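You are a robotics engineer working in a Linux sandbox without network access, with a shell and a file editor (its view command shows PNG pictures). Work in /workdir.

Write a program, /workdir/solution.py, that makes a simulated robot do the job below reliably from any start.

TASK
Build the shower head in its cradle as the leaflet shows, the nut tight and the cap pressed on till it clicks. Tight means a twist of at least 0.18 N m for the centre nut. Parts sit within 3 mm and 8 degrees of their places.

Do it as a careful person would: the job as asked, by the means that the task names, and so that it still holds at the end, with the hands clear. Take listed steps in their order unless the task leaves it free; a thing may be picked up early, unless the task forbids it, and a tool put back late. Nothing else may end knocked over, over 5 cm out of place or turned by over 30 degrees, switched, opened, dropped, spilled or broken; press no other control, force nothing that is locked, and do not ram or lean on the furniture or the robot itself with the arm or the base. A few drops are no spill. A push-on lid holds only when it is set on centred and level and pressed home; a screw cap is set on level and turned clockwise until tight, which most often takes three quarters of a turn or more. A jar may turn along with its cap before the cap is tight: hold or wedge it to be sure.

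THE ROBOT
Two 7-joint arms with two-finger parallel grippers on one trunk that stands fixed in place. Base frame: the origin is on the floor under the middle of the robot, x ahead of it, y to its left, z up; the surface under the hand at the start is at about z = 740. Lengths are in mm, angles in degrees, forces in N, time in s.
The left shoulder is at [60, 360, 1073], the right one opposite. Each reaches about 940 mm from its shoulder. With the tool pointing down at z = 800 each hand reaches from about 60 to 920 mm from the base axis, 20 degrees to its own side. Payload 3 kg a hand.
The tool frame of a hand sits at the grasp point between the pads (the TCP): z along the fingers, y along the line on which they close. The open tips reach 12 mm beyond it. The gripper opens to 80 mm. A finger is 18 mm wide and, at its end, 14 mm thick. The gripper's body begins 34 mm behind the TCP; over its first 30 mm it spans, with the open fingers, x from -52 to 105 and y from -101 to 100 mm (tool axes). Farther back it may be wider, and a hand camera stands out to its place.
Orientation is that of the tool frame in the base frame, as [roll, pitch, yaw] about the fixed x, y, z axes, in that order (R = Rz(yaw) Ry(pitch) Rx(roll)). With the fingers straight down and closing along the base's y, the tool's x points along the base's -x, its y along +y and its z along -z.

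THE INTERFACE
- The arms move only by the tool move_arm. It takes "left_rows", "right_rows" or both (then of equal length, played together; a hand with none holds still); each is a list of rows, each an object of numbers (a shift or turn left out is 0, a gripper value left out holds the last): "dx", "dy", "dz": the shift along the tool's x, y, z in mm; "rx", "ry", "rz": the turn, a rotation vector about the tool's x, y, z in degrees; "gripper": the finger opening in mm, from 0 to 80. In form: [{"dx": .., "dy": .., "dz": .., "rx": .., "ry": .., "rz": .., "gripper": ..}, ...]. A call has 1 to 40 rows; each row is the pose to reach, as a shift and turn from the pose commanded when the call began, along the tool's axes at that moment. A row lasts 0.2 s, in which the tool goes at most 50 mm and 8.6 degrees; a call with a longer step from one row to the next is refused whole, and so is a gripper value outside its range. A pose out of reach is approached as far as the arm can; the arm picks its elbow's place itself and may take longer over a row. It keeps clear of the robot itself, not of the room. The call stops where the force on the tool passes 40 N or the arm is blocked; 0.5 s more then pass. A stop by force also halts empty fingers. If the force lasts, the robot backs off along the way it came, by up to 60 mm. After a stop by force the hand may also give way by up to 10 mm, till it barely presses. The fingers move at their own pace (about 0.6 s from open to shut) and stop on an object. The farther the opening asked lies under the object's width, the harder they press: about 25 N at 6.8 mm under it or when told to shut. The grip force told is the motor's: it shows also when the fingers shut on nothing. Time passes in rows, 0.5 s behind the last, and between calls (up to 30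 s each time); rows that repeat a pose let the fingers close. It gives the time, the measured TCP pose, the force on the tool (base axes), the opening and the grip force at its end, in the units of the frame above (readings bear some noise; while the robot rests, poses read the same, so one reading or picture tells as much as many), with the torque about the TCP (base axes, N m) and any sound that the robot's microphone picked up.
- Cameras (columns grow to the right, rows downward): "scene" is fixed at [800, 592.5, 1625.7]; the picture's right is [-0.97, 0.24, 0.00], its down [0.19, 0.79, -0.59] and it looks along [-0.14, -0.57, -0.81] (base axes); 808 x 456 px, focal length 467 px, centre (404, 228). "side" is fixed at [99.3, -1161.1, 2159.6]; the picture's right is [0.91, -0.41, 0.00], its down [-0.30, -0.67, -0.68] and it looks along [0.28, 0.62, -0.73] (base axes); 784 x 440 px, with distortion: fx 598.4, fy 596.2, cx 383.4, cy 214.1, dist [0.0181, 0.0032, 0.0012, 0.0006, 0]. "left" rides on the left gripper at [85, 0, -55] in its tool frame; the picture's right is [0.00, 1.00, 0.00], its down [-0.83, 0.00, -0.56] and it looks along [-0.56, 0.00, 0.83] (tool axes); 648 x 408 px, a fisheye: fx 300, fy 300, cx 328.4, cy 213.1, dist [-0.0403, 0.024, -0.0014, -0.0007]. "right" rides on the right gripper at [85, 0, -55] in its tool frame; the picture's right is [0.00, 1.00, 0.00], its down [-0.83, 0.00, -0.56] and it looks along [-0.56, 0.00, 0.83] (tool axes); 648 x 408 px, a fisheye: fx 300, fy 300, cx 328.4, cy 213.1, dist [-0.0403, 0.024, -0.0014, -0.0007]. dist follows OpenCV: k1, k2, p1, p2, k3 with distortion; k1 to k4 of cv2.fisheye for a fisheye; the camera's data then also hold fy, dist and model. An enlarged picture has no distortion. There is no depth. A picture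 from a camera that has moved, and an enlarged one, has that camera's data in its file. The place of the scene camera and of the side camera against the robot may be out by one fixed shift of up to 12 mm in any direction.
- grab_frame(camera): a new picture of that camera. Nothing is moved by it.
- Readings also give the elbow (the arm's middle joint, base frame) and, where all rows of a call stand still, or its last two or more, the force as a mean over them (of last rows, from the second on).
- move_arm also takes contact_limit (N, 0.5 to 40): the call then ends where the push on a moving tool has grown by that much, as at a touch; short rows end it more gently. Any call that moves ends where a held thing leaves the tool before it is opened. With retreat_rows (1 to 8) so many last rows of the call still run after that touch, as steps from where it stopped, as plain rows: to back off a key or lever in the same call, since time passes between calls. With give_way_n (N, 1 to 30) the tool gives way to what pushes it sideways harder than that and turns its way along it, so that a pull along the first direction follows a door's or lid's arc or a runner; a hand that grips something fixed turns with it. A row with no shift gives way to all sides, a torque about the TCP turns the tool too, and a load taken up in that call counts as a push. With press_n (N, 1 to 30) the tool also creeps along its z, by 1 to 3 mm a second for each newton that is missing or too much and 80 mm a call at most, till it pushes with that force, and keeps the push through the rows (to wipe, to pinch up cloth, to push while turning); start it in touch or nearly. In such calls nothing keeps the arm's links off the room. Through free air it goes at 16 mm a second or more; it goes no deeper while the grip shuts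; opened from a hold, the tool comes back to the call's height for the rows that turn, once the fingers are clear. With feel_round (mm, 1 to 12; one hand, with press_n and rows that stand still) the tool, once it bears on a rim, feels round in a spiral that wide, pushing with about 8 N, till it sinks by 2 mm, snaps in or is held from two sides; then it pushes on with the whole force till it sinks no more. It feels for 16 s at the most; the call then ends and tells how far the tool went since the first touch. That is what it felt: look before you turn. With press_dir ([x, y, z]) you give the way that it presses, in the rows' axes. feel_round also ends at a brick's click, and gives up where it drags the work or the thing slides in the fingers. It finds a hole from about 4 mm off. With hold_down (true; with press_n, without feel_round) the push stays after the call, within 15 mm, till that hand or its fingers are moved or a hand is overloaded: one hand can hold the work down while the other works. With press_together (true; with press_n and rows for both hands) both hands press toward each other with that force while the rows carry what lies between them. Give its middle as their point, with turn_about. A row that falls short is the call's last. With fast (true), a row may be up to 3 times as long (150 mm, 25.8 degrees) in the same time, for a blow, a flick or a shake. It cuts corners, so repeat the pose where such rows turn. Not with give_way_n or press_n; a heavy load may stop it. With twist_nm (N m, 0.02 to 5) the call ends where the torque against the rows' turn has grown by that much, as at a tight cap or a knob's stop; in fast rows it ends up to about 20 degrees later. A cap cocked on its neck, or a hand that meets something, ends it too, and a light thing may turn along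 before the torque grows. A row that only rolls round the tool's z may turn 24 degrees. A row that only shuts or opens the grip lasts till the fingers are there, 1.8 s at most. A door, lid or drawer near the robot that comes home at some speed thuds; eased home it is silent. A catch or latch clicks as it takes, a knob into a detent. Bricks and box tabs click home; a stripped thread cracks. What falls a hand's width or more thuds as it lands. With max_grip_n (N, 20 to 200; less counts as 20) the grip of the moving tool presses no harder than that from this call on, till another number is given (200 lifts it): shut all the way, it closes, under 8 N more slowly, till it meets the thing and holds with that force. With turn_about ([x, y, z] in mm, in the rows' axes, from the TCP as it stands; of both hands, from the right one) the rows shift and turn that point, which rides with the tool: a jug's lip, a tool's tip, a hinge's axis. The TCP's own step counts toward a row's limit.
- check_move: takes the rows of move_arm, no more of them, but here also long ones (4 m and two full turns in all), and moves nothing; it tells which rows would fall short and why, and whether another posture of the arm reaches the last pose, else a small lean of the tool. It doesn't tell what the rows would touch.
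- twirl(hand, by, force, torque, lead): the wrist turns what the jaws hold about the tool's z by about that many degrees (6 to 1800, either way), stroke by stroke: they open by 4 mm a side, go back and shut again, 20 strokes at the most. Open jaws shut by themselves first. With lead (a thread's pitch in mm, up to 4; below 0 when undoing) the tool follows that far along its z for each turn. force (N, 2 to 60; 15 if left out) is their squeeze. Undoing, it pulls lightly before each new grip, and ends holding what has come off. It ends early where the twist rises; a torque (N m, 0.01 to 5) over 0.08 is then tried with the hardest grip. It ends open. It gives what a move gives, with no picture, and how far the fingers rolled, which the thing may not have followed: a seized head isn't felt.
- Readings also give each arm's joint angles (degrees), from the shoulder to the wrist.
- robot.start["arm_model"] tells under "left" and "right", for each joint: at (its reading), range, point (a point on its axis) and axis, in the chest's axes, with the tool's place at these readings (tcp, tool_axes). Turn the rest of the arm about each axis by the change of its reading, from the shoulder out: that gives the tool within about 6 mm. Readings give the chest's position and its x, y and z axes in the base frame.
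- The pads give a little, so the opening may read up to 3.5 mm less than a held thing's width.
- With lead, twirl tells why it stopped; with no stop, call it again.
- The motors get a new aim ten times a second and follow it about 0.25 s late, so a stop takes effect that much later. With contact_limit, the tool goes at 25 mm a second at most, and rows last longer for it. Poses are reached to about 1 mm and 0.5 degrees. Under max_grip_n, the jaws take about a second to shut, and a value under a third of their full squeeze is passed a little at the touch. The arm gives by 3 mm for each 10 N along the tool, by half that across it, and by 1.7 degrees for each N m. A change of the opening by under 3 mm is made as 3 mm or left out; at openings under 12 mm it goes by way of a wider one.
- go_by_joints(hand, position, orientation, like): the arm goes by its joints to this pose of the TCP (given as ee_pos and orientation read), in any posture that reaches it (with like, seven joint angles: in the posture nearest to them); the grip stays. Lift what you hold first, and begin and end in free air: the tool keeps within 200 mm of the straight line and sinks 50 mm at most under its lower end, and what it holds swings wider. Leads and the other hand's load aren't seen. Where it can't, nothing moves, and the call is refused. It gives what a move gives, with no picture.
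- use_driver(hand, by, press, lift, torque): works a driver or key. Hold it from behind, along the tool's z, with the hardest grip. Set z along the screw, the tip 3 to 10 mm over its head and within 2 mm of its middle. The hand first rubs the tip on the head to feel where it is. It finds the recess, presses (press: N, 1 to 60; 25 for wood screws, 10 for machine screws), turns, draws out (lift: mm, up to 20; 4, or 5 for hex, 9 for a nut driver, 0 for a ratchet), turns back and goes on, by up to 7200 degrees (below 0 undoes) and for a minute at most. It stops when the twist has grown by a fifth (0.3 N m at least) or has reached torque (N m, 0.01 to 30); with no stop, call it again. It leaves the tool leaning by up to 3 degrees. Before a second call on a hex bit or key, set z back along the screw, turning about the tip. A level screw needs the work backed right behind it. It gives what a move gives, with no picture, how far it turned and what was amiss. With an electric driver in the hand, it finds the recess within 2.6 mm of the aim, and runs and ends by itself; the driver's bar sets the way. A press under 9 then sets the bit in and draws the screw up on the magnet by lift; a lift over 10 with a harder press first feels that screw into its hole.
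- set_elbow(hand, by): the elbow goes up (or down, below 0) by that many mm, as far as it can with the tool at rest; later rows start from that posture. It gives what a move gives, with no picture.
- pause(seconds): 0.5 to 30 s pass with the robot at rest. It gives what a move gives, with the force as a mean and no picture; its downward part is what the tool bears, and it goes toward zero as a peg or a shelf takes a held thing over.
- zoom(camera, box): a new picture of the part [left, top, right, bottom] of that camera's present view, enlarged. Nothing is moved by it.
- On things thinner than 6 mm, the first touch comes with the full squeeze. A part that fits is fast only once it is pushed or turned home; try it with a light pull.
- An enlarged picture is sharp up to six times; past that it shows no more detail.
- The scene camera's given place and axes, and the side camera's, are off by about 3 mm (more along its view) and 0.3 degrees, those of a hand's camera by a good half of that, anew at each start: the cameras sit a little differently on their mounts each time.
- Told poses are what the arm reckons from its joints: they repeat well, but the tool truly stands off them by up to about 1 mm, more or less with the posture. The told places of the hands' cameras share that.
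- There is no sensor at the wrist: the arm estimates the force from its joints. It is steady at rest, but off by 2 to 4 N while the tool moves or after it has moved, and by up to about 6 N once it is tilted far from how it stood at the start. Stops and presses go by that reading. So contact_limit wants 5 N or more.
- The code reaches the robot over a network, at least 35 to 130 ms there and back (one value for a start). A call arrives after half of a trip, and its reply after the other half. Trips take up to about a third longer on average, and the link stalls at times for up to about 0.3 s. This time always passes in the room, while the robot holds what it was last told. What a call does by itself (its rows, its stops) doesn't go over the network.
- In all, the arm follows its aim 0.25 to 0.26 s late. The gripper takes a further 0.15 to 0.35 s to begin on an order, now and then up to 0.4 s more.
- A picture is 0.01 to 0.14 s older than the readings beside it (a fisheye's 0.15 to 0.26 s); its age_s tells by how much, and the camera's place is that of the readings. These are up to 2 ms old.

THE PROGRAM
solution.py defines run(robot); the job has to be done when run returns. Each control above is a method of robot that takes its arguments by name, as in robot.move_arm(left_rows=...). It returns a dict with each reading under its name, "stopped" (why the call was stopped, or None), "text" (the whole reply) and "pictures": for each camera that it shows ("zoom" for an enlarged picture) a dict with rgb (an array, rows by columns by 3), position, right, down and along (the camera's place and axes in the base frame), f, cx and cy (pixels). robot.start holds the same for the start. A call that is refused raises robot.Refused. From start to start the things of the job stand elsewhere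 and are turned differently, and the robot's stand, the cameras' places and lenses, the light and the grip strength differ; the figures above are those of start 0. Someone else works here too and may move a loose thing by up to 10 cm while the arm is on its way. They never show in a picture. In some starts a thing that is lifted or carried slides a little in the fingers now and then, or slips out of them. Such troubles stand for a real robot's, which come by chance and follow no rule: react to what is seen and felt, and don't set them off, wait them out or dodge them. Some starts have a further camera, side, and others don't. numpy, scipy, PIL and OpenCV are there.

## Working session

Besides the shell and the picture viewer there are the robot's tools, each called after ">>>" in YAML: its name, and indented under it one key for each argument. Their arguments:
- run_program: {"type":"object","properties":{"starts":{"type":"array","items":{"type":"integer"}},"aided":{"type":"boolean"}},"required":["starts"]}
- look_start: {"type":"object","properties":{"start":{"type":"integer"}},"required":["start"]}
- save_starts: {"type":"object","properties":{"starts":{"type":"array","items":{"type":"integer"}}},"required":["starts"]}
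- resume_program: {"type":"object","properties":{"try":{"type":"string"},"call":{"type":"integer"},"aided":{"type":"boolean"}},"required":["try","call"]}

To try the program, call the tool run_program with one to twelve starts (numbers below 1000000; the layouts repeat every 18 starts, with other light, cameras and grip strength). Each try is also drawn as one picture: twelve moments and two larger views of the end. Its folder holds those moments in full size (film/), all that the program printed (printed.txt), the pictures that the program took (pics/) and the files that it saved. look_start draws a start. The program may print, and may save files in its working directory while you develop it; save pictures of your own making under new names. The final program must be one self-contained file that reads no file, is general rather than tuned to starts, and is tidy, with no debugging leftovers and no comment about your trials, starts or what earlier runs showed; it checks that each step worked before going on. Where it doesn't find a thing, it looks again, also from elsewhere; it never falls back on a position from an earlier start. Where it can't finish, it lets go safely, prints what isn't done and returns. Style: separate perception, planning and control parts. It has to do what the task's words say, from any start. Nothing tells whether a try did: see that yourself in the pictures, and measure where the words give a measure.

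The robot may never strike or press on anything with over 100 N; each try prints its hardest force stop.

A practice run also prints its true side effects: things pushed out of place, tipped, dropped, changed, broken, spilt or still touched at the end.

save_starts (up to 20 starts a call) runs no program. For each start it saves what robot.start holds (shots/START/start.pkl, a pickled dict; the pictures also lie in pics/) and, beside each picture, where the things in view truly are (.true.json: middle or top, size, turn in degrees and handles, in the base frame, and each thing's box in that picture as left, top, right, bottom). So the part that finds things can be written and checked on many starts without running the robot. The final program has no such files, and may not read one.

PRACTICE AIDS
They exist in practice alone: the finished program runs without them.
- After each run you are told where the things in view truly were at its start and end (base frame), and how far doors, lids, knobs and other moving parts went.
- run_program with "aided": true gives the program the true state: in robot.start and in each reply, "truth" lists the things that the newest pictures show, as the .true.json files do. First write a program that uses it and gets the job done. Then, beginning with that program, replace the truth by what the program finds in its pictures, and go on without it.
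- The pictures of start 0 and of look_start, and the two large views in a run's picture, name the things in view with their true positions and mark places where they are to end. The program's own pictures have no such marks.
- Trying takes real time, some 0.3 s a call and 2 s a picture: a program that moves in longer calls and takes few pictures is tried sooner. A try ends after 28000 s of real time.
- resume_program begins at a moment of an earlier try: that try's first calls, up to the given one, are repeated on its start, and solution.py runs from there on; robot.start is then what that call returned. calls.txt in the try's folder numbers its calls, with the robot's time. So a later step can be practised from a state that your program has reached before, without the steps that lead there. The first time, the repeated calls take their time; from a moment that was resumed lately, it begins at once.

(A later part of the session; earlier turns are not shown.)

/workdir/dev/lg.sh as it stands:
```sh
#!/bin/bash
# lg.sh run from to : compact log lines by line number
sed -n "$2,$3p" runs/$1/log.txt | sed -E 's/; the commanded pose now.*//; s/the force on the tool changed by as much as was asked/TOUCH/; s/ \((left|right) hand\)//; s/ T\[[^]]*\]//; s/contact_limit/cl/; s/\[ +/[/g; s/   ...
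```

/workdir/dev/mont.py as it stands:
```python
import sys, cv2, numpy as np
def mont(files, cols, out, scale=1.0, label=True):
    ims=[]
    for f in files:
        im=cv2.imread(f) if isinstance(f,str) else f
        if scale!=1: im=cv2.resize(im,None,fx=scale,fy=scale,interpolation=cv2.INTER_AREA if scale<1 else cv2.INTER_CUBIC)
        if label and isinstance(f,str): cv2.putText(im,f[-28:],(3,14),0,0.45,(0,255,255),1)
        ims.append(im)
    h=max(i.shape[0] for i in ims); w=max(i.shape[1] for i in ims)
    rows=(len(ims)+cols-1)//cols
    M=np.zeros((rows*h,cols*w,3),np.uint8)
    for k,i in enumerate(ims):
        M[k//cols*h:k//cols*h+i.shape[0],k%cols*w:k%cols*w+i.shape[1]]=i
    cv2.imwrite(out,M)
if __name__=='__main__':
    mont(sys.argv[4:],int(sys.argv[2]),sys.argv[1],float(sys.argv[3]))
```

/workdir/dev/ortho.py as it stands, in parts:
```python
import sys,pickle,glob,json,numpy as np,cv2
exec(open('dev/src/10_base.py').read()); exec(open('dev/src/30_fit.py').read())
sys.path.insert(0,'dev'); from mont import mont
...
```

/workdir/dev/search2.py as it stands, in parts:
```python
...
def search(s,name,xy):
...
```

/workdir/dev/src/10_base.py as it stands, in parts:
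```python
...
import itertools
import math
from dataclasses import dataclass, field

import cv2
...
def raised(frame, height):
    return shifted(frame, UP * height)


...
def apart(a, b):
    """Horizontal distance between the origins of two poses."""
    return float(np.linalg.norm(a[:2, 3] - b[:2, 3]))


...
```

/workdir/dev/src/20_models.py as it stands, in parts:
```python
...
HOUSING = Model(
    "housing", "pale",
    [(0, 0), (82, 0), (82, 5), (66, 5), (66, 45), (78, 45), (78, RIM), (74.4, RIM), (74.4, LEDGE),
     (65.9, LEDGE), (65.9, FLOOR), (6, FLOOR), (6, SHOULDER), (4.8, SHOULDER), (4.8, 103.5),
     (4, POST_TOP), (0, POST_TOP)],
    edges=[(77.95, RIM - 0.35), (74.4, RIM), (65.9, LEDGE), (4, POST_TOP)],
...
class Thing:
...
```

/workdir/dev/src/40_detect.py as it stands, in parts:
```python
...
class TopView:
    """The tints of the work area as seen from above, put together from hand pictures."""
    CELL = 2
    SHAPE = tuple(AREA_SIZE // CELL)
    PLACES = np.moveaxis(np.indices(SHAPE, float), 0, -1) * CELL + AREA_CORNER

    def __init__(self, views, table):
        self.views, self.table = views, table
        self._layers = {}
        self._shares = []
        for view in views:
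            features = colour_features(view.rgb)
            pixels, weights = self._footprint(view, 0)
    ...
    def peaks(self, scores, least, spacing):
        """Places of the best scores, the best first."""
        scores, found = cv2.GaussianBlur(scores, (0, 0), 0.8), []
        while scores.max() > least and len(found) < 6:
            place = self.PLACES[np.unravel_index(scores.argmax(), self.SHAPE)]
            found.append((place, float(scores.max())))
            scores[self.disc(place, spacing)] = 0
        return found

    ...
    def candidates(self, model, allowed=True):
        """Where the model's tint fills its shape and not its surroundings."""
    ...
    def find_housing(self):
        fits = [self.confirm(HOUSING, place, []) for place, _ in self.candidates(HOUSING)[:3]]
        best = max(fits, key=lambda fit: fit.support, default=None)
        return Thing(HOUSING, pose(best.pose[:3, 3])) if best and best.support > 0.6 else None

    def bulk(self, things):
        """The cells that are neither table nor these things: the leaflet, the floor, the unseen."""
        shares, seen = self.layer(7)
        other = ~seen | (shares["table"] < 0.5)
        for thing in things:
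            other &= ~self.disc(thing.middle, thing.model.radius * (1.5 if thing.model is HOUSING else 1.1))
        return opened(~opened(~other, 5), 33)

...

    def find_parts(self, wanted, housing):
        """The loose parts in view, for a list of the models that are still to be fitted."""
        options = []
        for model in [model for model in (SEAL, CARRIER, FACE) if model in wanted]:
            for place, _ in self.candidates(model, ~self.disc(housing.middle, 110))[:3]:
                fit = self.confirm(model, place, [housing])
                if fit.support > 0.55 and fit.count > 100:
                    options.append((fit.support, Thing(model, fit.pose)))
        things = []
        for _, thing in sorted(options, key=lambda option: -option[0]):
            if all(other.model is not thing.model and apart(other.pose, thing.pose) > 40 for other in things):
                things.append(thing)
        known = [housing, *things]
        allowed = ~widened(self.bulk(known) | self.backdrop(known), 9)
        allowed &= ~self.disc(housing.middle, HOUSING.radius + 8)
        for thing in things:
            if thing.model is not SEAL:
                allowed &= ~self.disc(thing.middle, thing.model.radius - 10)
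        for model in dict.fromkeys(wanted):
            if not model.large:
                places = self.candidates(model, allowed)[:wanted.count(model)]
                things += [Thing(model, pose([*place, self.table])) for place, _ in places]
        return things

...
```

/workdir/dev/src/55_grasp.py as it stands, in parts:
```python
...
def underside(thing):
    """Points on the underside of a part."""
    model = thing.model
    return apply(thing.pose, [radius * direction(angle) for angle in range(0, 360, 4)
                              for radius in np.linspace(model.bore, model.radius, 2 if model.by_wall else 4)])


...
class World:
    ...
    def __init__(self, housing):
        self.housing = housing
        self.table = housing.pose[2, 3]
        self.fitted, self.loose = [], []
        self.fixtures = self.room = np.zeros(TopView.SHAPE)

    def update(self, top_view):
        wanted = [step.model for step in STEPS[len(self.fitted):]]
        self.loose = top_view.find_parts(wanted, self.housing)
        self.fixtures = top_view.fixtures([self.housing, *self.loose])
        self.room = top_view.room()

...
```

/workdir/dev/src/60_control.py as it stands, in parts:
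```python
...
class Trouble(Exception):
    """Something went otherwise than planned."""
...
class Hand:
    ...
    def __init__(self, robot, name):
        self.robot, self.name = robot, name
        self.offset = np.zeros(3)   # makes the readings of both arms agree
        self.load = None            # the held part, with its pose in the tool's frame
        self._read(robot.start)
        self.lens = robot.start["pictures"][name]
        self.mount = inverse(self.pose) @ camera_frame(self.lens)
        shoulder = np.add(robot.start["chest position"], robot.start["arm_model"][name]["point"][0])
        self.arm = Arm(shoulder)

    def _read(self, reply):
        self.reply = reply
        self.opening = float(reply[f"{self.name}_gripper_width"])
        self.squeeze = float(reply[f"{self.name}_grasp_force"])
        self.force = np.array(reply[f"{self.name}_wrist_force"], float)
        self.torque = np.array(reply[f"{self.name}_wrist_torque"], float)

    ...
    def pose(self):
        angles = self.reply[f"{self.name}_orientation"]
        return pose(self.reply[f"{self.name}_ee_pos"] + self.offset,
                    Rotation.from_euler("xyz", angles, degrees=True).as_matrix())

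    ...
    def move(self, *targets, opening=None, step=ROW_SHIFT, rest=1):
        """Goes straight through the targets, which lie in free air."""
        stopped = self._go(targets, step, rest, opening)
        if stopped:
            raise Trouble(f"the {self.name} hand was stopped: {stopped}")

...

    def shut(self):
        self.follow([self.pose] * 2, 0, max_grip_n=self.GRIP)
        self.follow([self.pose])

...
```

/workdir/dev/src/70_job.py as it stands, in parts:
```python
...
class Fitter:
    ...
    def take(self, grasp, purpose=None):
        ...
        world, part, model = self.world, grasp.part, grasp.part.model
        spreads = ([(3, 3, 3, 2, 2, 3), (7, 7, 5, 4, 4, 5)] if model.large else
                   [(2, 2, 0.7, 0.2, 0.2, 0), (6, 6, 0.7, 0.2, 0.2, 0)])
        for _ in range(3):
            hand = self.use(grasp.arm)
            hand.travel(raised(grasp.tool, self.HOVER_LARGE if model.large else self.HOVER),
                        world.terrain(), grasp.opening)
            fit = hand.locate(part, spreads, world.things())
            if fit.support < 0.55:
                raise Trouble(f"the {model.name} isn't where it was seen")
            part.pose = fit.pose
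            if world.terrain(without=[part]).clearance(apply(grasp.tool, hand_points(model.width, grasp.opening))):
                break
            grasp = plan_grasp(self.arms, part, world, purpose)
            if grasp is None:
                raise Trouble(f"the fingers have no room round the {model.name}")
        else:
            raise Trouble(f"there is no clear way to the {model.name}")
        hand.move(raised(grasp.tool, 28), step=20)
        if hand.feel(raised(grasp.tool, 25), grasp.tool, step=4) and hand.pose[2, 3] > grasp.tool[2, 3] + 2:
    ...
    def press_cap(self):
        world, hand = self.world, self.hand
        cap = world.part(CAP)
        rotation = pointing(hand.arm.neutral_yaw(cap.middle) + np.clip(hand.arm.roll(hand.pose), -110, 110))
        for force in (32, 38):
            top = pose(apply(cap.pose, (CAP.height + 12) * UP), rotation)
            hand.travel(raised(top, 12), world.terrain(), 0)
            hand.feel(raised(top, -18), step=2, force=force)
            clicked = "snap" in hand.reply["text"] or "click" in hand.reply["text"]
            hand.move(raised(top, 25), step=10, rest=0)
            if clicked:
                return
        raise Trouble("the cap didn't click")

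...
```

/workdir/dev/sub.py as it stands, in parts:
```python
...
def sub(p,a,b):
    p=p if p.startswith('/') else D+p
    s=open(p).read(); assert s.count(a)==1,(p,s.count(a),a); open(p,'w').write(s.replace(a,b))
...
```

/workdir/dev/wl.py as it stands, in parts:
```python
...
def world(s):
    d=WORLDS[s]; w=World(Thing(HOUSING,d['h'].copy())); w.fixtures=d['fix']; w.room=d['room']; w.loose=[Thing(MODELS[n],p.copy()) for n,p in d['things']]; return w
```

```bash
cd /workdir; dev/lg.sh 020_start15 82 100 260; dev/lg.sh 020_start15 138 155 260; dev/lg.sh 020_start15 193 240 260; sed -n '82p;266p;325p;451p' runs/020_start15/log.txt | cut -c300-; cat dev/trake.py dev/wl.py
```

```text
 loose [('spray fac', 844, -486, 753), ('seal', 634, 95, 749), ('pod carri', 537, 328, 749), ('strainer', 842, -406, 744), ('flow limi', 490, -6, 744), ('rain pod', 672, -262, 750), ('rain pod', 554, -398, 750), ('rain pod', 562, -138, 750), ('mist pod', 822, 
>> bring_in strainer [call 57]
>> gather [call 57]
>> take grasp(seal@[633.59 95.39 746.6 ] tilt 1.3 yaw 0.0 R yaw 96 lean -0 open 17 cost 10.3) [call 57]
#58 t=107.4 R n=34 g=16.69999999999999 -> [563.8, 86.5, 849.1] [-178.7, -1.0, -84.0] F[-1.8, -1.3, 1.0] w=17.1 gf=0.1 
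 fit28 #59 seal [634.91 94.36 749.88] tilt 0.2 yaw -0.0 sup 0.96 n 337 (moved [1.33 -1.04 3.28])
#60 t=109.0 R n=4 g= -> [565.7, 87.0, 791.9] [179.6, -0.3, -84.0] F[-3.3, -0.8, 1.0] w=17.1 gf=0.1 
#61 t=111.4 R n=9 g= {'cl': 7.0} -> [564.7, 87.4, 762.6] [179.9, 0.1, -84.0] F[-1.6, -0.6, 0.6] w=17.1 gf=0.0 
 TRUE #62 rubber seal [635.0, 92.0, 753.0] yaw -93.0 tilt 0
#62 t=112.6 R n=2 g=0.0 {'max_grip_n': 30.0} -> [565.4, 87.1, 763.1] [-179.8, 0.0, -84.0] F[-2.1, 0.4, -0.2] w=5.2 gf=21.9 
#63 t=113.4 R n=1 g= -> [565.4, 87.1, 763.1] [-179.8, 0.0, -84.0] F[-2.2, 0.3, -0.1] w=5.2 gf=22.2 
 TRUE #64 rubber seal [635.0, 92.0, 768.0] yaw -92.0 tilt 0
#64 t=114.6 R n=3 g= -> [565.5, 86.6, 777.9] [-179.9, 0.0, -84.0] F[-0.9, -2.2, -1.2] w=5.2 gf=22.2 
<< take grasp(seal@[634.91 94.36 749.88] tilt 0.2 yaw -0.0 R yaw 96 lean -0 open 17 cost 10.3)
>> rake mist pod@[822. -128. 739.57] tilt 0.0 yaw 0.0 grasp(seal@[634.91 94.36 749.88] tilt 0.2 yaw -0.0 R yaw 96 lean -0 open 17 cost 10.3) [call 64]
 TRUE #65 rubber seal [644.0, 62.0, 750.0] yaw -78.0 tilt 5
#65 t=116.6 R n=30 g= -> [609.5, 30.3, 842.8] [177.6, -1.1, -74.3] F[-2.8, -2.6, -0.5] w=0.0 gf=16.9 stopped in row 8: the held thing left the tool; the commanded pose is now the measured one
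!! TROUBLE in rake: the seal slipped out of the right hand
!! TROUBLE in gather: the seal slipped out of the right hand
 loose [('spray fac', 844, -486, 752), ('pod carri', 535, 328, 748), ('seal', 642, 62, 748), ('strainer', 842, -406, 744), ('flow limi', 488, -6, 744), ('rain pod', 672, -262, 750), ('rain pod', 554, -398, 750), ('rain pod', 562, -138, 750), ('mist pod', 822, 
>> gather [call 96]
>> take grasp(seal@[642.1 61.95 745.39] tilt 4.6 yaw 0.1 R yaw 54 lean -0 open 17 cost 11.2) [call 96]
#97 t=178.2 R n=34 g=16.69999999999999 -> [587.3, 99.4, 854.2] [176.0, 1.6, -126.6] F[-1.5, -1.6, -1.8] w=16.8 gf=0.1 
 fit46 #98 seal [643.07 61.17 746.83] tilt 5.4 yaw 0.2 sup 0.94 n 336 (moved [0.97 -0.79 1.44])
#99 t=179.8 R n=4 g= -> [588.0, 100.9, 794.1] [174.9, 1.8, -125.6] F[-1.3, -2.2, -0.5] w=16.8 gf=0.0 
#100 t=182.2 R n=9 g= {'cl': 7.0} -> [586.7, 100.5, 767.0] [175.1, 1.3, -126.1] F[-2.9, -1.4, -0.8] w=16.8 gf=0.1 
 TRUE #101 rubber seal [644.0, 61.0, 750.0] yaw -79.0 tilt 5
#101 t=183.6 R n=2 g=0.0 {'max_grip_n': 30.0} -> [588.4, 100.7, 767.1] [175.2, 1.5, -125.7] F[-0.4, -1.2, -1.8] w=4.9 gf=22.2 
#102 t=184.4 R n=1 g= -> [588.4, 100.7, 767.1] [175.2, 1.5, -125.8] F[-0.2, -1.2, -1.9] w=4.9 gf=22.1 
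 TRUE #103 rubber seal [645.0, 61.0, 757.0] yaw -80.0 tilt 11
#103 t=185.6 R n=3 g= -> [590.2, 99.5, 781.5] [175.2, 1.5, -125.9] F[5.2, -4.2, -3.7] w=5.2 gf=21.9 
<< take grasp(seal@[643.07 61.17 746.83] tilt 5.4 yaw 0.2 R yaw 54 lean -0 open 17 cost 11.2)
>> rake mist pod@[822. -128. 739.57] tilt 0.0 yaw 0.0 grasp(seal@[643.07 61.17 746.83] tilt 5.4 yaw 0.2 R yaw 54 lean -0 open 17 cost 11.2) [call 103]
 TRUE #104 rubber seal [647.0, 62.0, 750.0] yaw -81.0 tilt 5
#104 t=186.8 R n=30 g= -> [586.6, 100.5, 840.7] [174.8, 1.4, -126.0] F[-0.7, -1.3, -0.2] w=0.0 gf=17.8 stopped in row 4: the held thing left the tool; the commanded pose is now the measured one
!! TROUBLE in rake: the seal slipped out of the right hand
!! TROUBLE in gather: the seal slipped out of the right hand
 loose [('spray fac', 844, -486, 753), ('seal', 645, 63, 746), ('pod carri', 535, 328, 750), ('strainer', 842, -406, 744), ('flow limi', 490, -6, 744), ('rain pod', 554, -398, 750), ('rain pod', 562, -138, 750), ('rain pod', 672, -262, 750), ('mist pod', 822, 
>> gather [call 135]
>> take grasp(seal@[645.39 63.11 743.43] tilt 0.8 yaw -0.0 R yaw 66 lean -0 open 17 cost 12.0) [call 135]
#136 t=250.1 R n=34 g=16.69999999999999 -> [583.2, 89.6, 850.4] [-179.4, 0.6, -114.1] F[-1.2, -1.3, 0.8] w=17.1 gf=0.0 
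 fit64 #137 seal [646.79 61.48 746.83] tilt 5.4 yaw 0.3 sup 0.96 n 337 (moved [1.39 -1.63 3.4 ])
#138 t=251.8 R n=4 g= -> [584.1, 88.5, 794.2] [175.6, 2.8, -114.1] F[-3.5, -1.9, 0.5] w=17.1 gf=0.0 
#139 t=254.2 R n=9 g= {'cl': 7.0} -> [583.0, 88.2, 765.4] [175.1, 2.8, -114.1] F[-0.6, -1.3, 0.1] w=17.1 gf=0.0 
 TRUE #140 rubber seal [645.0, 60.0, 750.0] yaw -84.0 tilt 5
#140 t=255.6 R n=2 g=0.0 {'max_grip_n': 30.0} -> [583.0, 88.1, 765.4] [175.1, 2.8, -114.1] F[-0.4, -1.3, 0.0] w=5.6 gf=21.7 
#141 t=256.3 R n=1 g= -> [583.0, 88.2, 765.4] [175.1, 2.8, -114.1] F[-0.4, -1.4, 0.1] w=5.6 gf=22.4 
 TRUE #142 rubber seal [645.0, 60.0, 765.0] yaw -84.0 tilt 5
#142 t=257.5 R n=3 g= -> [583.2, 88.1, 780.9] [175.0, 2.8, -114.1] F[-3.1, -3.2, -3.2] w=5.6 gf=21.8 
<< take grasp(seal@[646.79 61.48 746.83] tilt 5.4 yaw 0.3 R yaw 66 lean -0 open 17 cost 12.0)
>> rake mist pod@[822. -128. 739.57] tilt 0.0 yaw 0.0 grasp(seal@[646.79 61.48 746.83] tilt 5.4 yaw 0.3 R yaw 66 lean -0 open 17 cost 12.0) [call 142]
 TRUE #143 rubber seal [843.0, -168.0, 868.0] yaw 0.0 tilt 14
#143 t=264.1 R n=30 g= -> [807.1, -222.9, 892.7] [167.8, -7.0, -29.1] F[-0.8, -1.4, 0.7] w=5.6 gf=21.7 
>> measure_load [call 143]
 fit65 #144 seal [843.64 -168.65 865.39] tilt 14.2 yaw 84.1 sup 0.92 n 215 (moved [1.68 -2.31 -0.22])
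<< measure_load True
 load [2.09 -69.38 13.8 ] [0.01 0.29 0. ]
 fit66 #145 mist pod [824.98 -127.52 740.8 ] tilt 0.2 yaw 0.0 sup 0.87 n 189 (moved [2.98 0.48 1.23])
 TRUE #146 rubber seal [844.0, -167.0, 851.0] yaw 0.0 tilt 14
#146 t=265.6 R n=3 g= -> [807.0, -222.2, 875.4] [167.7, -6.8, -29.6] F[-1.0, -0.5, 1.4] w=5.6 gf=22.3 
 TRUE #147 rubber seal [843.0, -168.0, 761.0] yaw 0.0 tilt 14
#147 t=270.0 R n=19 g= {'cl': 7.0} -> [806.7, -222.9, 786.1] [167.7, -6.8, -29.2] F[-2.0, -0.9, 1.9] w=5.6 gf=22.0 
 TRUE #148 rubber seal [845.0, -279.0, 761.0] yaw 0.0 tilt 14
 TRUE #148 mist pod [836.0, -230.0, 750.0] yaw -25.0 tilt 0
#148 t=276.4 R n=29 g= {'cl': 7.0} -> [807.5, -334.2, 784.9] [168.1, -6.7, -29.7] F[-1.2, -0.6, 1.3] w=5.6 gf=21.9 
 TRUE #149 rubber seal [845.0, -274.0, 786.0] yaw 0.0 tilt 14
#149 t=278.4 R n=7 g= -> [807.5, -329.2, 810.4] [168.1, -6.6, -29.7] F[-1.8, -0.1, 0.0] w=5.6 gf=21.7 
>> put_aside [call 149]
 TRUE #150 rubber seal [417.0, -399.0, 773.0] yaw -114.0 tilt 1
#150 t=284.7 R n=28 g= -> [376.9, -342.3, 784.1] [179.9, 0.3, -143.8] F[-2.5, -0.1, 0.0] w=5.6 gf=21.8 
>> measure_load [call 150]
 fit67 #151 seal [416.36 -399.2 770.2 ] tilt 0.5 yaw -29.7 sup 0.93 n 215 (moved [-0.05 0.05 -0.34])
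<< measure_load True
 load [2.1 -69.32 14.14] [0.4 0.29 0. ]
 TRUE #152 rubber seal [417.0, -398.0, 762.0] yaw -114.0 tilt 0
#152 t=285.8 R n=2 g= -> [377.2, -340.5, 772.8] [-179.4, 0.2, -144.3] F[-2.4, -2.1, 0.4] w=5.6 gf=22.3 
 TRUE #153 rubber seal [416.0, -398.0, 743.0] yaw -114.0 tilt 0
#153 t=288.1 R n=8 g= {'cl': 7.0} -> [376.8, -341.3, 753.4] [-179.8, -0.1, -143.9] F[-2.1, -1.6, 0.4] w=5.6 gf=22.0 stopped in row 8: TOUCH
#154 t=289.5 R n=3 g=16.69999999999999 -> [377.0, -341.4, 753.4] [-179.8, -0.1, -143.9] F[-1.9, -1.5, 0.6] w=16.8 gf=0.0 
#155 t=290.7 R n=3 g= -> [376.4, -341.3, 783.4] [-179.9, -0.1, -143.9] F[-0.9, -2.0, -1.2] w=16.8 gf=0.0 
#156 t=294.0 R n=10 g= -> [399.8, -400.0, 1019.7] [-179.6, 0.2, 179.8] F[-1.4, -0.9, 0.1] w=16.8 gf=0.1 
#157 t=296.3 L n=5 g=80.0 -> [519.1, 421.1, 1039.9] [-180.0, -18.1, 179.9] F[0.7, 0.4, 1.5] w=80.1 gf=0.1 
#159 t=298.2 L n=6 g=80.0 -> [691.1, 419.6, 1040.3] [-180.0, -18.2, -180.0] F[0.6, 0.2, 0.6] w=80.1 gf=0.1 
#161 t=299.6 L n=4 g=80.0 -> [779.5, 400.4, 1039.9] [179.9, 0.0, -180.0] F[-0.5, 0.1, -0.2] w=80.1 gf=0.2 
#163 t=302.0 L n=8 g=80.0 -> [780.4, 130.5, 1040.8] [179.9, 0.1, -180.0] F[1.1, -0.1, 0.5] w=80.1 gf=0.0 
50), ('mist pod', 442, -260, 750), ('turbine', 698, -448, 744), ('centre nu', 820, -38, 746), ('trim cap', 816, 280, 748)]
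 750), ('mist pod', 442, -260, 750), ('turbine', 698, -448, 744), ('centre nu', 818, -38, 746), ('trim cap', 816, 280, 748)]
 750), ('mist pod', 442, -260, 750), ('turbine', 696, -448, 744), ('centre nu', 818, -38, 746), ('trim cap', 816, 280, 748)]
 744), ('centre nu', 820, -38, 746), ('trim cap', 816, 280, 748)]
exec(open('dev/wl.py').read())
for s in map(int,sys.argv[1:]):
    w=world(s); t0=time.time(); L=w.lasting_terrain()
    hard=[t for t in w.loose if not t.model.large and not easy_grasp(ARMS,t,L)]
    seal=[t for t in w.loose if t.model is SEAL][0]
    print(s,'H',w.housing.pose[:2,3],'%.1fs'%(time.time()-t0))
    for p in hard:
      for alone in (0,1):
        keep=w.loose
        if alone: w.loose=[p,seal]
        t0=time.time(); pu=raking(ARMS,p,w); g=plan_grasp(ARMS,seal,w,pu); anyg=next(grasp_options(ARMS,p,L),None); w.loose=keep
        print('    ',p.model.name,p.pose[:2,3],'alone' if alone else '','direct',anyg and anyg.clearance,end=' ')
        if g:
            r=pu(g.arm,Thing(SEAL,inverse(g.local))); tool=r.start@g.local
            print('LR'[int(g.arm.side<0)],'gcost %.0f'%g.cost,'way',r.way[:2],'tilt %.0f'%tilt_of(r.start),'end',r.end[:2,3],'cost %.0f'%r.cost,'tool',tool[:3,3],'%.0fs'%(time.time()-t0)); p.pose=r.end; break
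        else: print('NO RAKE','%.0fs'%(time.time()-t0))
import sys,time,glob,pickle,json
for f in sorted(glob.glob('dev/src/[1-5]*.py')): exec(open(f).read())
np.set_printoptions(precision=1,suppress=True,linewidth=170)
MODELS={m.name:m for m in (STRAINER,LIMITER,SEAL,CARRIER,RAIN_POD,MIST_POD,TURBINE,FACE,NUT,CAP)}
WORLDS=pickle.load(open('dev/worlds.pkl','rb'))
ARMS=[Arm(np.array([60,360,1073.])),Arm(np.array([60,-360,1073.]))]
def world(s):
    d=WORLDS[s]; w=World(Thing(HOUSING,d['h'].copy())); w.fixtures=d['fix']; w.room=d['room']; w.loose=[Thing(MODELS[n],p.copy()) for n,p in d['things']]; return w
```

```bash
cd /workdir; grep -n "shower housing\|offsets\|TRUE.*\(rest\|cradle\)" runs/020_start15/log.txt | head; ls runs/020_start15 runs/020_start15/fits | head -30
```

```text
18:   TRUE #3 shower housing [700.0, -100.0, 796.0] yaw -90.0 tilt 0
52:   offsets [array([-0.17, -0.22, -0.38]), array([0.17, 0.22, 0.38])] [array([ 87.43,  -0.65, -54.63]), array([ 84.12,   1.31, -54.03])]
runs/020_start15:
calls.txt
film
film.png
fits
log.txt
pics
printed.txt
solution.py
survey0.png
survey1.png
survey10.png
survey11.png
survey2.png
survey3.png
survey4.png
survey5.png
survey6.png
survey7.png
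survey8.png
survey9.png

runs/020_start15/fits:
000.jpg
001.jpg
002.jpg
003.jpg
004.jpg
005.jpg
006.jpg
```

```bash
cd /workdir; ls runs/020_start15/pics | head -60; python3 dev/mont.py view/a.png 2 1 runs/020_start15/fits/028.jpg runs/020_start15/fits/046.jpg runs/020_start15/fits/064.jpg runs/020_start15/fits/065.jpg
```

```text
000_left.json
000_left.png
000_right.json
000_right.png
000_scene.json
000_scene.png
000_side.json
000_side.png
005_left.json
005_left.png
009_right.json
009_right.png
013_zoom.json
013_zoom.png
015_zoom.json
015_zoom.png
018_zoom.json
018_zoom.png
020_left.json
020_left.png
024_zoom.json
024_zoom.png
026_zoom.json
026_zoom.png
029_zoom.json
029_zoom.png
031_zoom.json
031_zoom.png
034_right.json
034_right.png
036_zoom.json
036_zoom.png
041_left.json
041_left.png
043_left.json
043_left.png
046_left.json
046_left.png
048_left.json
048_left.png
050_left.json
050_left.png
053_left.json
053_left.png
056_right.json
056_right.png
059_right.json
059_right.png
061_right.json
061_right.png
063_right.json
063_right.png
066_right.json
066_right.png
068_right.json
068_right.png
072_zoom.json
072_zoom.png
083_zoom.json
083_zoom.png
```

View /workdir/view/a.png

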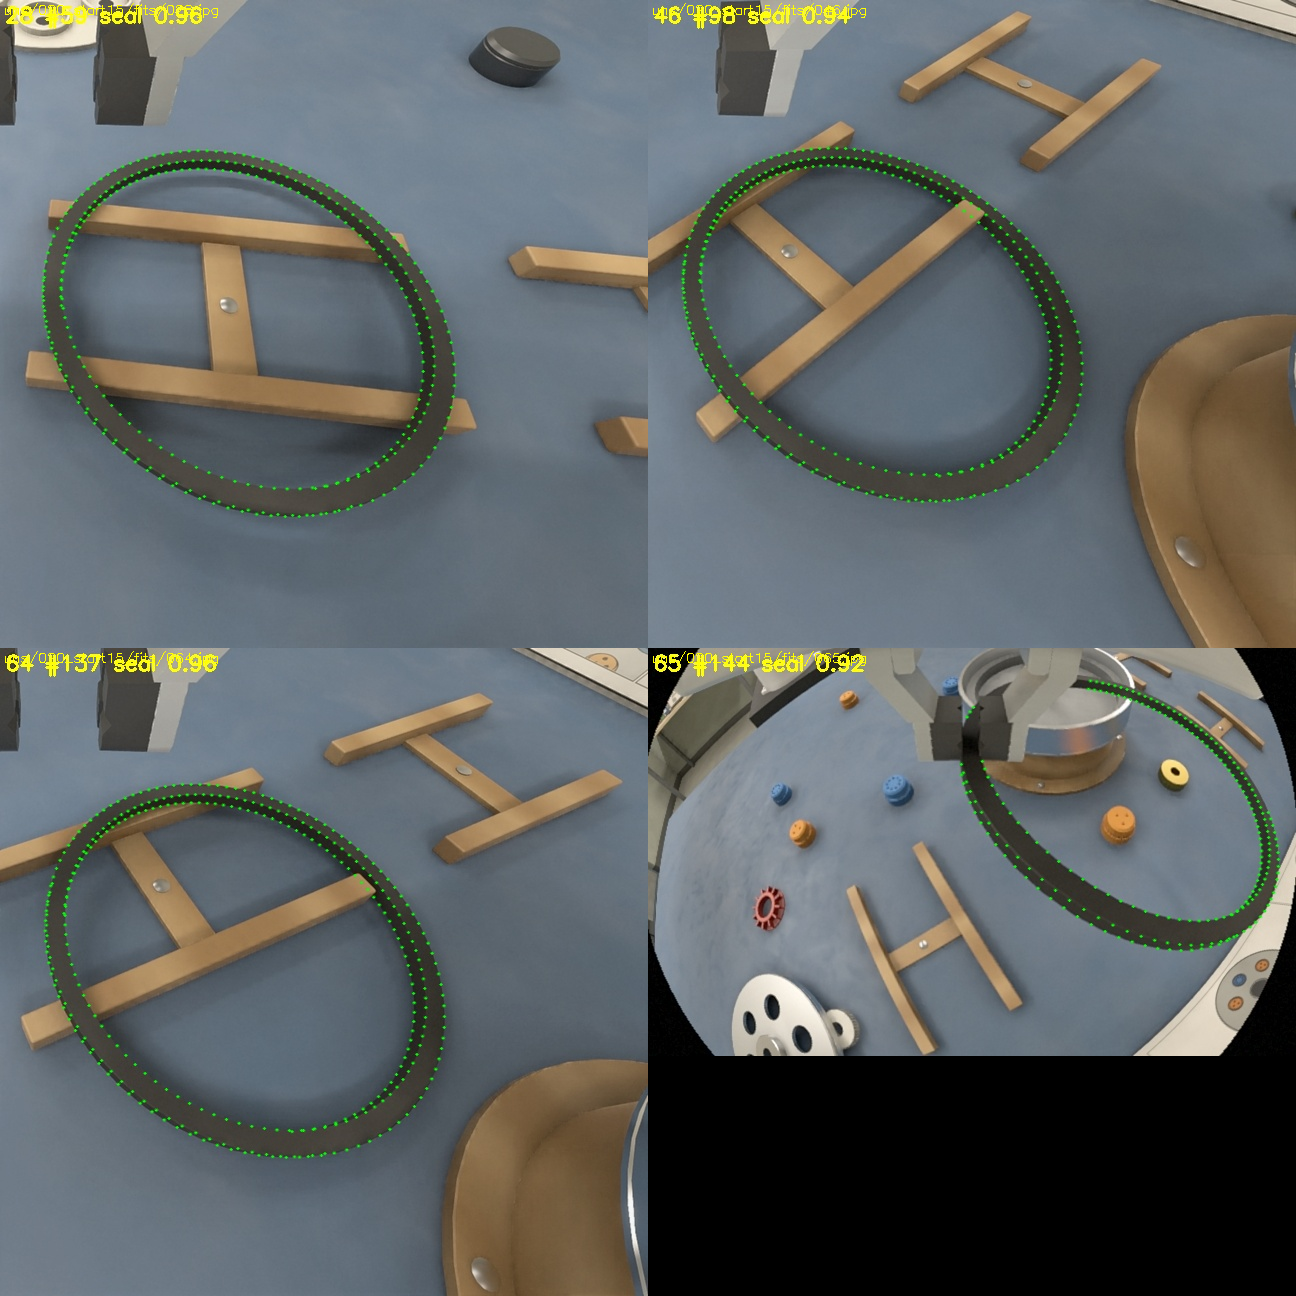

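```bash
cd /workdir; cp -r dev/src dev/old/src_020; cat dev/sub.py; cat dev/tdet.py; cat dev/mkworlds.py; PYTHONPATH=dev python3 - <<'E'
from sub import *
sub('dev/src/60_control.py','''        self.load = None            # the held part, with its pose in the tool's frame
''','''        self.load = None            # the held part, with its pose in the tool's frame
        self.clicked = False        # whether something has snapped in since the fingers last shut
''')
sub('dev/src/60_control.py','''        self.reply = reply
''','''        self.reply = reply
        self.clicked |= bool(re.search(r"heard:.*(snap|click)", reply.get("text", "")))
''')
sub('dev/src/60_control.py','''    def shut(self):
''','''    def shut(self):
        self.clicked = False
''')
sub('dev/src/10_base.py','import math\n','import math\nimport re\n')
sub('dev/src/70_job.py','''            clicked = "snap" in hand.reply["text"] or "click" in hand.reply["text"]
            hand.move(raised(top, 25), step=10, rest=0)
            if clicked:
''','''            hand.move(raised(top, 25), step=10, rest=0)
            if hand.clicked:
''')
sub('dev/src/55_grasp.py','''        self.loose = top_view.find_parts(wanted, self.housing)
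''','''        self.loose = top_view.find_parts(wanted, self.housing, self.missed)
        for thing in self.loose:
            thing.pose = raised(thing.pose, max(0, self.table - underside(thing)[:, 2].min()))
''')
sub('dev/src/55_grasp.py','''        self.fitted, self.loose = [], []
''','''        self.fitted, self.loose = [], []
        self.missed = []        # things that a close look didn't find where they seemed to be
''')
sub('dev/src/40_detect.py','''    def find_parts(self, wanted, housing):
        """The loose parts in view, for a list of the models that are still to be fitted."""
''','''    def find_parts(self, wanted, housing, missed=()):
        """The loose parts in view, for a list of the models that are still to be fitted.

        Places where a thing was `missed` before come last.
        """
''')
sub('dev/src/40_detect.py','''                places = self.candidates(model, allowed)[:wanted.count(model)]
                things += [Thing(model, pose([*place, self.table])) for place, _ in places]
''','''                found = [Thing(model, pose([*place, self.table])) for place in self.candidates(model, allowed)]
                found.sort(key=lambda thing: sum(other.model is model and apart(other.pose, thing.pose) < 15
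                                                 for other in missed))
                things += found[:wanted.count(model)]
''')
sub('dev/src/40_detect.py','''            found.append((place, float(scores.max())))
''','''            found.append(place)
''')
sub('dev/src/40_detect.py','for place, _ in self.candidates(HOUSING)[:3]','for place in self.candidates(HOUSING)[:3]')
sub('dev/src/40_detect.py','for place, _ in self.candidates(model, ~self','for place in self.candidates(model, ~self')
sub('dev/src/40_detect.py','''        other = ~seen | (shares["table"] < 0.5)
        for thing in things:
''','''        other = ~seen | (shares["table"] < 0.5)
        other[:, :17] = other[:, -17:] = True
        for thing in things:
''')
sub('dev/src/70_job.py','''            if fit.support < 0.55:
                raise Trouble(f"the {model.name} isn't where it was seen")
''','''            if fit.support < 0.55:
                world.missed.append(part)
                raise Trouble(f"the {model.name} isn't where it was seen")
''')
E
```

```text
D='/workdir/dev/src/'
def sub(p,a,b):
    p=p if p.startswith('/') else D+p
    s=open(p).read(); assert s.count(a)==1,(p,s.count(a),a); open(p,'w').write(s.replace(a,b))
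def cut(p,a,b,new):
    """replace from the start of a up to the start of b (None: end of file)"""
    p=p if p.startswith('/') else D+p
    s=open(p).read(); assert s.count(a)==1,(p,s.count(a),a); i=s.index(a); j=len(s) if b is None else s.index(b,i+1); open(p,'w').write(s[:i]+new+s[j:])
import sys,time,glob,pickle,json
for f in sorted(glob.glob('dev/src/[1-4]*.py')): exec(open(f).read())
src=open('dev/colstat.py').read(); exec(src[src.index('def truth'):src.index('def feat')])
np.set_printoptions(precision=1,suppress=True,linewidth=170)
NAMES={'white strainer':STRAINER,'flow limiter':LIMITER,'rubber seal':SEAL,'pod carrier':CARRIER,'rain pod':RAIN_POD,'mist pod':MIST_POD,'pulse turbine':TURBINE,'spray face':FACE,'centre nut':NUT,'trim cap':CAP,'shower housing':HOUSING}
W=[STRAINER,LIMITER,SEAL,CARRIER]+[RAIN_POD]*3+[MIST_POD]*3+[TURBINE,FACE,NUT,CAP]
COL=np.array([(90,60,30),(255,255,255),(0,0,0),(0,255,0),(255,120,0),(0,0,255),(0,200,200),(0,130,255),(110,150,190)],float)
def load(s):
    D=pickle.load(open(glob.glob(f'runs/00[56]_start{s}/survey.pkl')[0],'rb'))
    return [View(d['pic'],camera_frame(d['pic'])) for d in D]
def paint(tv,h=7):
    sh,seen=tv.layer(h); im=(np.stack(list(sh.values()),-1)@COL*seen[...,None]).astype(np.uint8); return im
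if __name__=='__main__':
  ims=[]
  for s in map(int,sys.argv[1:]):
    t0=time.time(); tv=TopView(load(s),740); H=tv.find_housing(); th=tv.find_parts(W,H); out=[]; sc=[]
    for t in truth(s):
        m=NAMES.get(t['name'])
        if not m: continue
        c=[x for x in th+[H] if x.model is m]; d=[np.linalg.norm(x.middle[:2]-t['centre'][:2]) for x in c]
        if not c or min(d)>6: out.append('%s %s'%(m.name,'MISSING' if not c else 'off %.0f'%min(d)))
        elif m.large:
            x=c[0]; e=(x.middle[2]-t['centre'][2] if m is not HOUSING else 0,tilt_of(x.pose)-t['tilt'],wrap(yaw_of(x.pose)-t['yaw']-90,60) if m.sixfold else 0)
            if abs(e[0])>6 or abs(e[1])>2 or abs(e[2])>3: out.append('%s %s'%(m.name,np.array(e)))
    low=sorted((round(x.score,2),x.model.name) for x in th if not x.model.large)[:2]
    print(s,'%.1fs'%(time.time()-t0),out,low)
    im=paint(tv); b=tv.bulk([H]+[x for x in th if x.model.large]); im[b]=im[b]*.5+[60,0,60]
    for x in th+[H]: cv2.circle(im,tuple(int(v) for v in ((x.middle[:2]-tv.CORNER)/2)[::-1]),int(x.model.radius/2+3),(255,0,255),1)
    ims.append(im[::-1,::-1].copy())
  sys.path.insert(0,'dev'); from mont import mont; mont(ims[:4],2,'view/a.png',1)
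exec(open('dev/tdet.py').read().split("if __name__")[0].replace('[1-4]','[1-5]'))
out={}
for s in range(18):
    tv=TopView(load(s),740); H=tv.find_housing(); H.pose[2,3]=740; w=World(H); w.update(tv)
    T=truth(s); things=[]
    for t in T:
        m=NAMES.get(t['name'])
        if not m: continue
        if m is HOUSING: hp=pose([*t['centre'][:2],740]); continue
        c=[x for x in w.loose if x.model is m and np.linalg.norm(x.middle[:2]-t['centre'][:2])<8]
        if m.large and c: p=c[0].pose
        else: p=pose([*t['centre'][:2],740 if not m.large else t['foot_top_z'][0]])
        if not any(n==m.name and np.linalg.norm((p-q)[:3,3])<8 for n,q in things): things.append((m.name,p))
    out[s]=dict(h=hp,things=things,fix=w.fixtures,room=w.room)
    print(s,hp[:2,3],len(things),[(n[:6],*map(int,p[:2,3])) for n,p in things if p[0,3]>hp[0,3]+60 or p[0,3]>820])
pickle.dump(out,open('dev/worlds.pkl','wb'))Traceback (most recent call last):
  File "<stdin>", line 2, in <module>
  File "/workdir/dev/sub.py", line 4, in sub
    s=open(p).read(); assert s.count(a)==1,(p,s.count(a),a); open(p,'w').write(s.replace(a,b))
      ~~~~^^^
FileNotFoundError: [Errno 2] No such file or directory: '/workdir/dev/src/dev/src/60_control.py'
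```

```bash
cd /workdir; PYTHONPATH=dev python3 - <<'E'
from sub import *
sub('60_control.py','''        self.load = None            # the held part, with its pose in the tool's frame
''','''        self.load = None            # the held part, with its pose in the tool's frame
        self.clicked = False        # whether something has snapped in since the last grip
''')
sub('60_control.py','''        self.reply = reply
''','''        self.reply = reply
        self.clicked |= bool(re.search(r"heard:.*(snap|click)", reply.get("text", "")))
''')
sub('60_control.py','''    def shut(self):
''','''    def shut(self):
        self.clicked = False
''')
sub('10_base.py','import math\n','import math\nimport re\n')
sub('70_job.py','''            clicked = "snap" in hand.reply["text"] or "click" in hand.reply["text"]
            hand.move(raised(top, 25), step=10, rest=0)
            if clicked:
''','''            hand.move(raised(top, 25), step=10, rest=0)
            if hand.clicked:
''')
sub('55_grasp.py','''        self.loose = top_view.find_parts(wanted, self.housing)
''','''        self.loose = top_view.find_parts(wanted, self.housing, self.missed)
        for thing in self.loose:
            thing.pose = raised(thing.pose, max(0, self.table - underside(thing)[:, 2].min()))
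''')
sub('55_grasp.py','''        self.fitted, self.loose = [], []
''','''        self.fitted, self.loose = [], []
        self.missed = []        # things that a close look didn't find where they seemed to be
''')
sub('40_detect.py','''    def find_parts(self, wanted, housing):
        """The loose parts in view, for a list of the models that are still to be fitted."""
''','''    def find_parts(self, wanted, housing, missed=()):
        """The loose parts in view, for a list of the models that are still to be fitted.

        Places where a thing was `missed` before come last.
        """
''')
sub('40_detect.py','''                places = self.candidates(model, allowed)[:wanted.count(model)]
                things += [Thing(model, pose([*place, self.table])) for place, _ in places]
''','''                found = [Thing(model, pose([*place, self.table])) for place in self.candidates(model, allowed)]
                found.sort(key=lambda thing: sum(other.model is model and apart(other.pose, thing.pose) < 15
                                                 for other in missed))
                things += found[:wanted.count(model)]
''')
sub('40_detect.py','''            found.append((place, float(scores.max())))
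''','''            found.append(place)
''')
sub('40_detect.py','for place, _ in self.candidates(HOUSING)[:3]','for place in self.candidates(HOUSING)[:3]')
sub('40_detect.py','for place, _ in self.candidates(model, ~self','for place in self.candidates(model, ~self')
sub('40_detect.py','''        other = ~seen | (shares["table"] < 0.5)
        for thing in things:
''','''        other = ~seen | (shares["table"] < 0.5) | (np.abs(self.PLACES[..., 1]) > self.SIDE)
        for thing in things:
''')
sub('40_detect.py','''    CELL = 2
''','''    CELL = 2
    SIDE = 684      # how far to either side parts are looked for
''')
sub('70_job.py','''            if fit.support < 0.55:
                raise Trouble(f"the {model.name} isn't where it was seen")
''','''            if fit.support < 0.55:
                world.missed.append(part)
                raise Trouble(f"the {model.name} isn't where it was seen")
''')
E
python3 dev/mkworlds.py | cut -c1-150; dev/build.sh dev
```

```text
0 [650.   0.] 14 [('pod ca', 771, 180), ('mist p', 799, -56), ('mist p', 854, -237), ('trim c', 734, 359)]
1 [650.   0.] 14 [('flow l', 862, 55), ('pod ca', 750, 292), ('rain p', 784, 8), ('turbin', 889, -362), ('spray ', 761, -264), ('centre', 750, 300)]
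2 [650.  50.] 14 [('mist p', 799, 35), ('mist p', 732, -63), ('turbin', 802, -60), ('trim c', 760, 338)]
3 [650.   0.] 14 [('strain', 819, -40), ('pod ca', 764, 191), ('mist p', 833, -386), ('centre', 760, 334)]
4 [ 650. -100.] 14 [('pod ca', 764, 95), ('rain p', 812, -67), ('turbin', 742, -482), ('spray ', 819, -435), ('trim c', 760, -13)]
5 [650.   0.] 14 [('pod ca', 777, 182), ('mist p', 852, -37), ('turbin', 776, -87), ('spray ', 827, -366), ('centre', 770, 346)]
6 [ 650. -100.] 14 [('strain', 819, -71), ('flow l', 774, -150), ('pod ca', 763, 95), ('turbin', 932, -351), ('spray ', 748, -470)]
7 [650.   0.] 14 [('flow l', 791, -48), ('pod ca', 763, 193), ('spray ', 755, -469), ('trim c', 837, 405)]
8 [650. 100.] 14 [('pod ca', 761, 293), ('mist p', 721, -222), ('turbin', 839, -264)]
9 [650. -50.] 14 [('pod ca', 773, 184), ('mist p', 740, -406), ('spray ', 774, -267)]
10 [ 650. -100.] 14 [('flow l', 867, -30), ('pod ca', 751, 144), ('rain p', 730, -469), ('mist p', 807, -459), ('mist p', 893, -469), ('turbin', 924, 
11 [650.   0.] 14 [('pod ca', 763, 193), ('spray ', 757, -271), ('trim c', 844, 317)]
12 [750.   0.] 14 [('pod ca', 867, 191), ('rain p', 880, -48), ('spray ', 911, -304), ('centre', 838, 430)]
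13 [650.  50.] 14 [('strain', 782, 20), ('pod ca', 761, 246), ('mist p', 821, -64), ('mist p', 802, 96), ('spray ', 859, -307)]
14 [650. 100.] 14 [('pod ca', 766, 296), ('spray ', 794, -155), ('trim c', 814, 460)]
15 [ 700. -100.] 14 [('strain', 845, -405), ('mist p', 825, -127), ('spray ', 843, -486), ('centre', 820, -38), ('trim c', 818, 280)]
16 [700. -50.] 14 [('flow l', 858, 29), ('pod ca', 827, 177), ('mist p', 831, -55), ('rain p', 793, -172)]
17 [700. -50.] 14 [('flow l', 830, -23), ('pod ca', 810, 123), ('spray ', 866, -375)]
1956 solution.py
```

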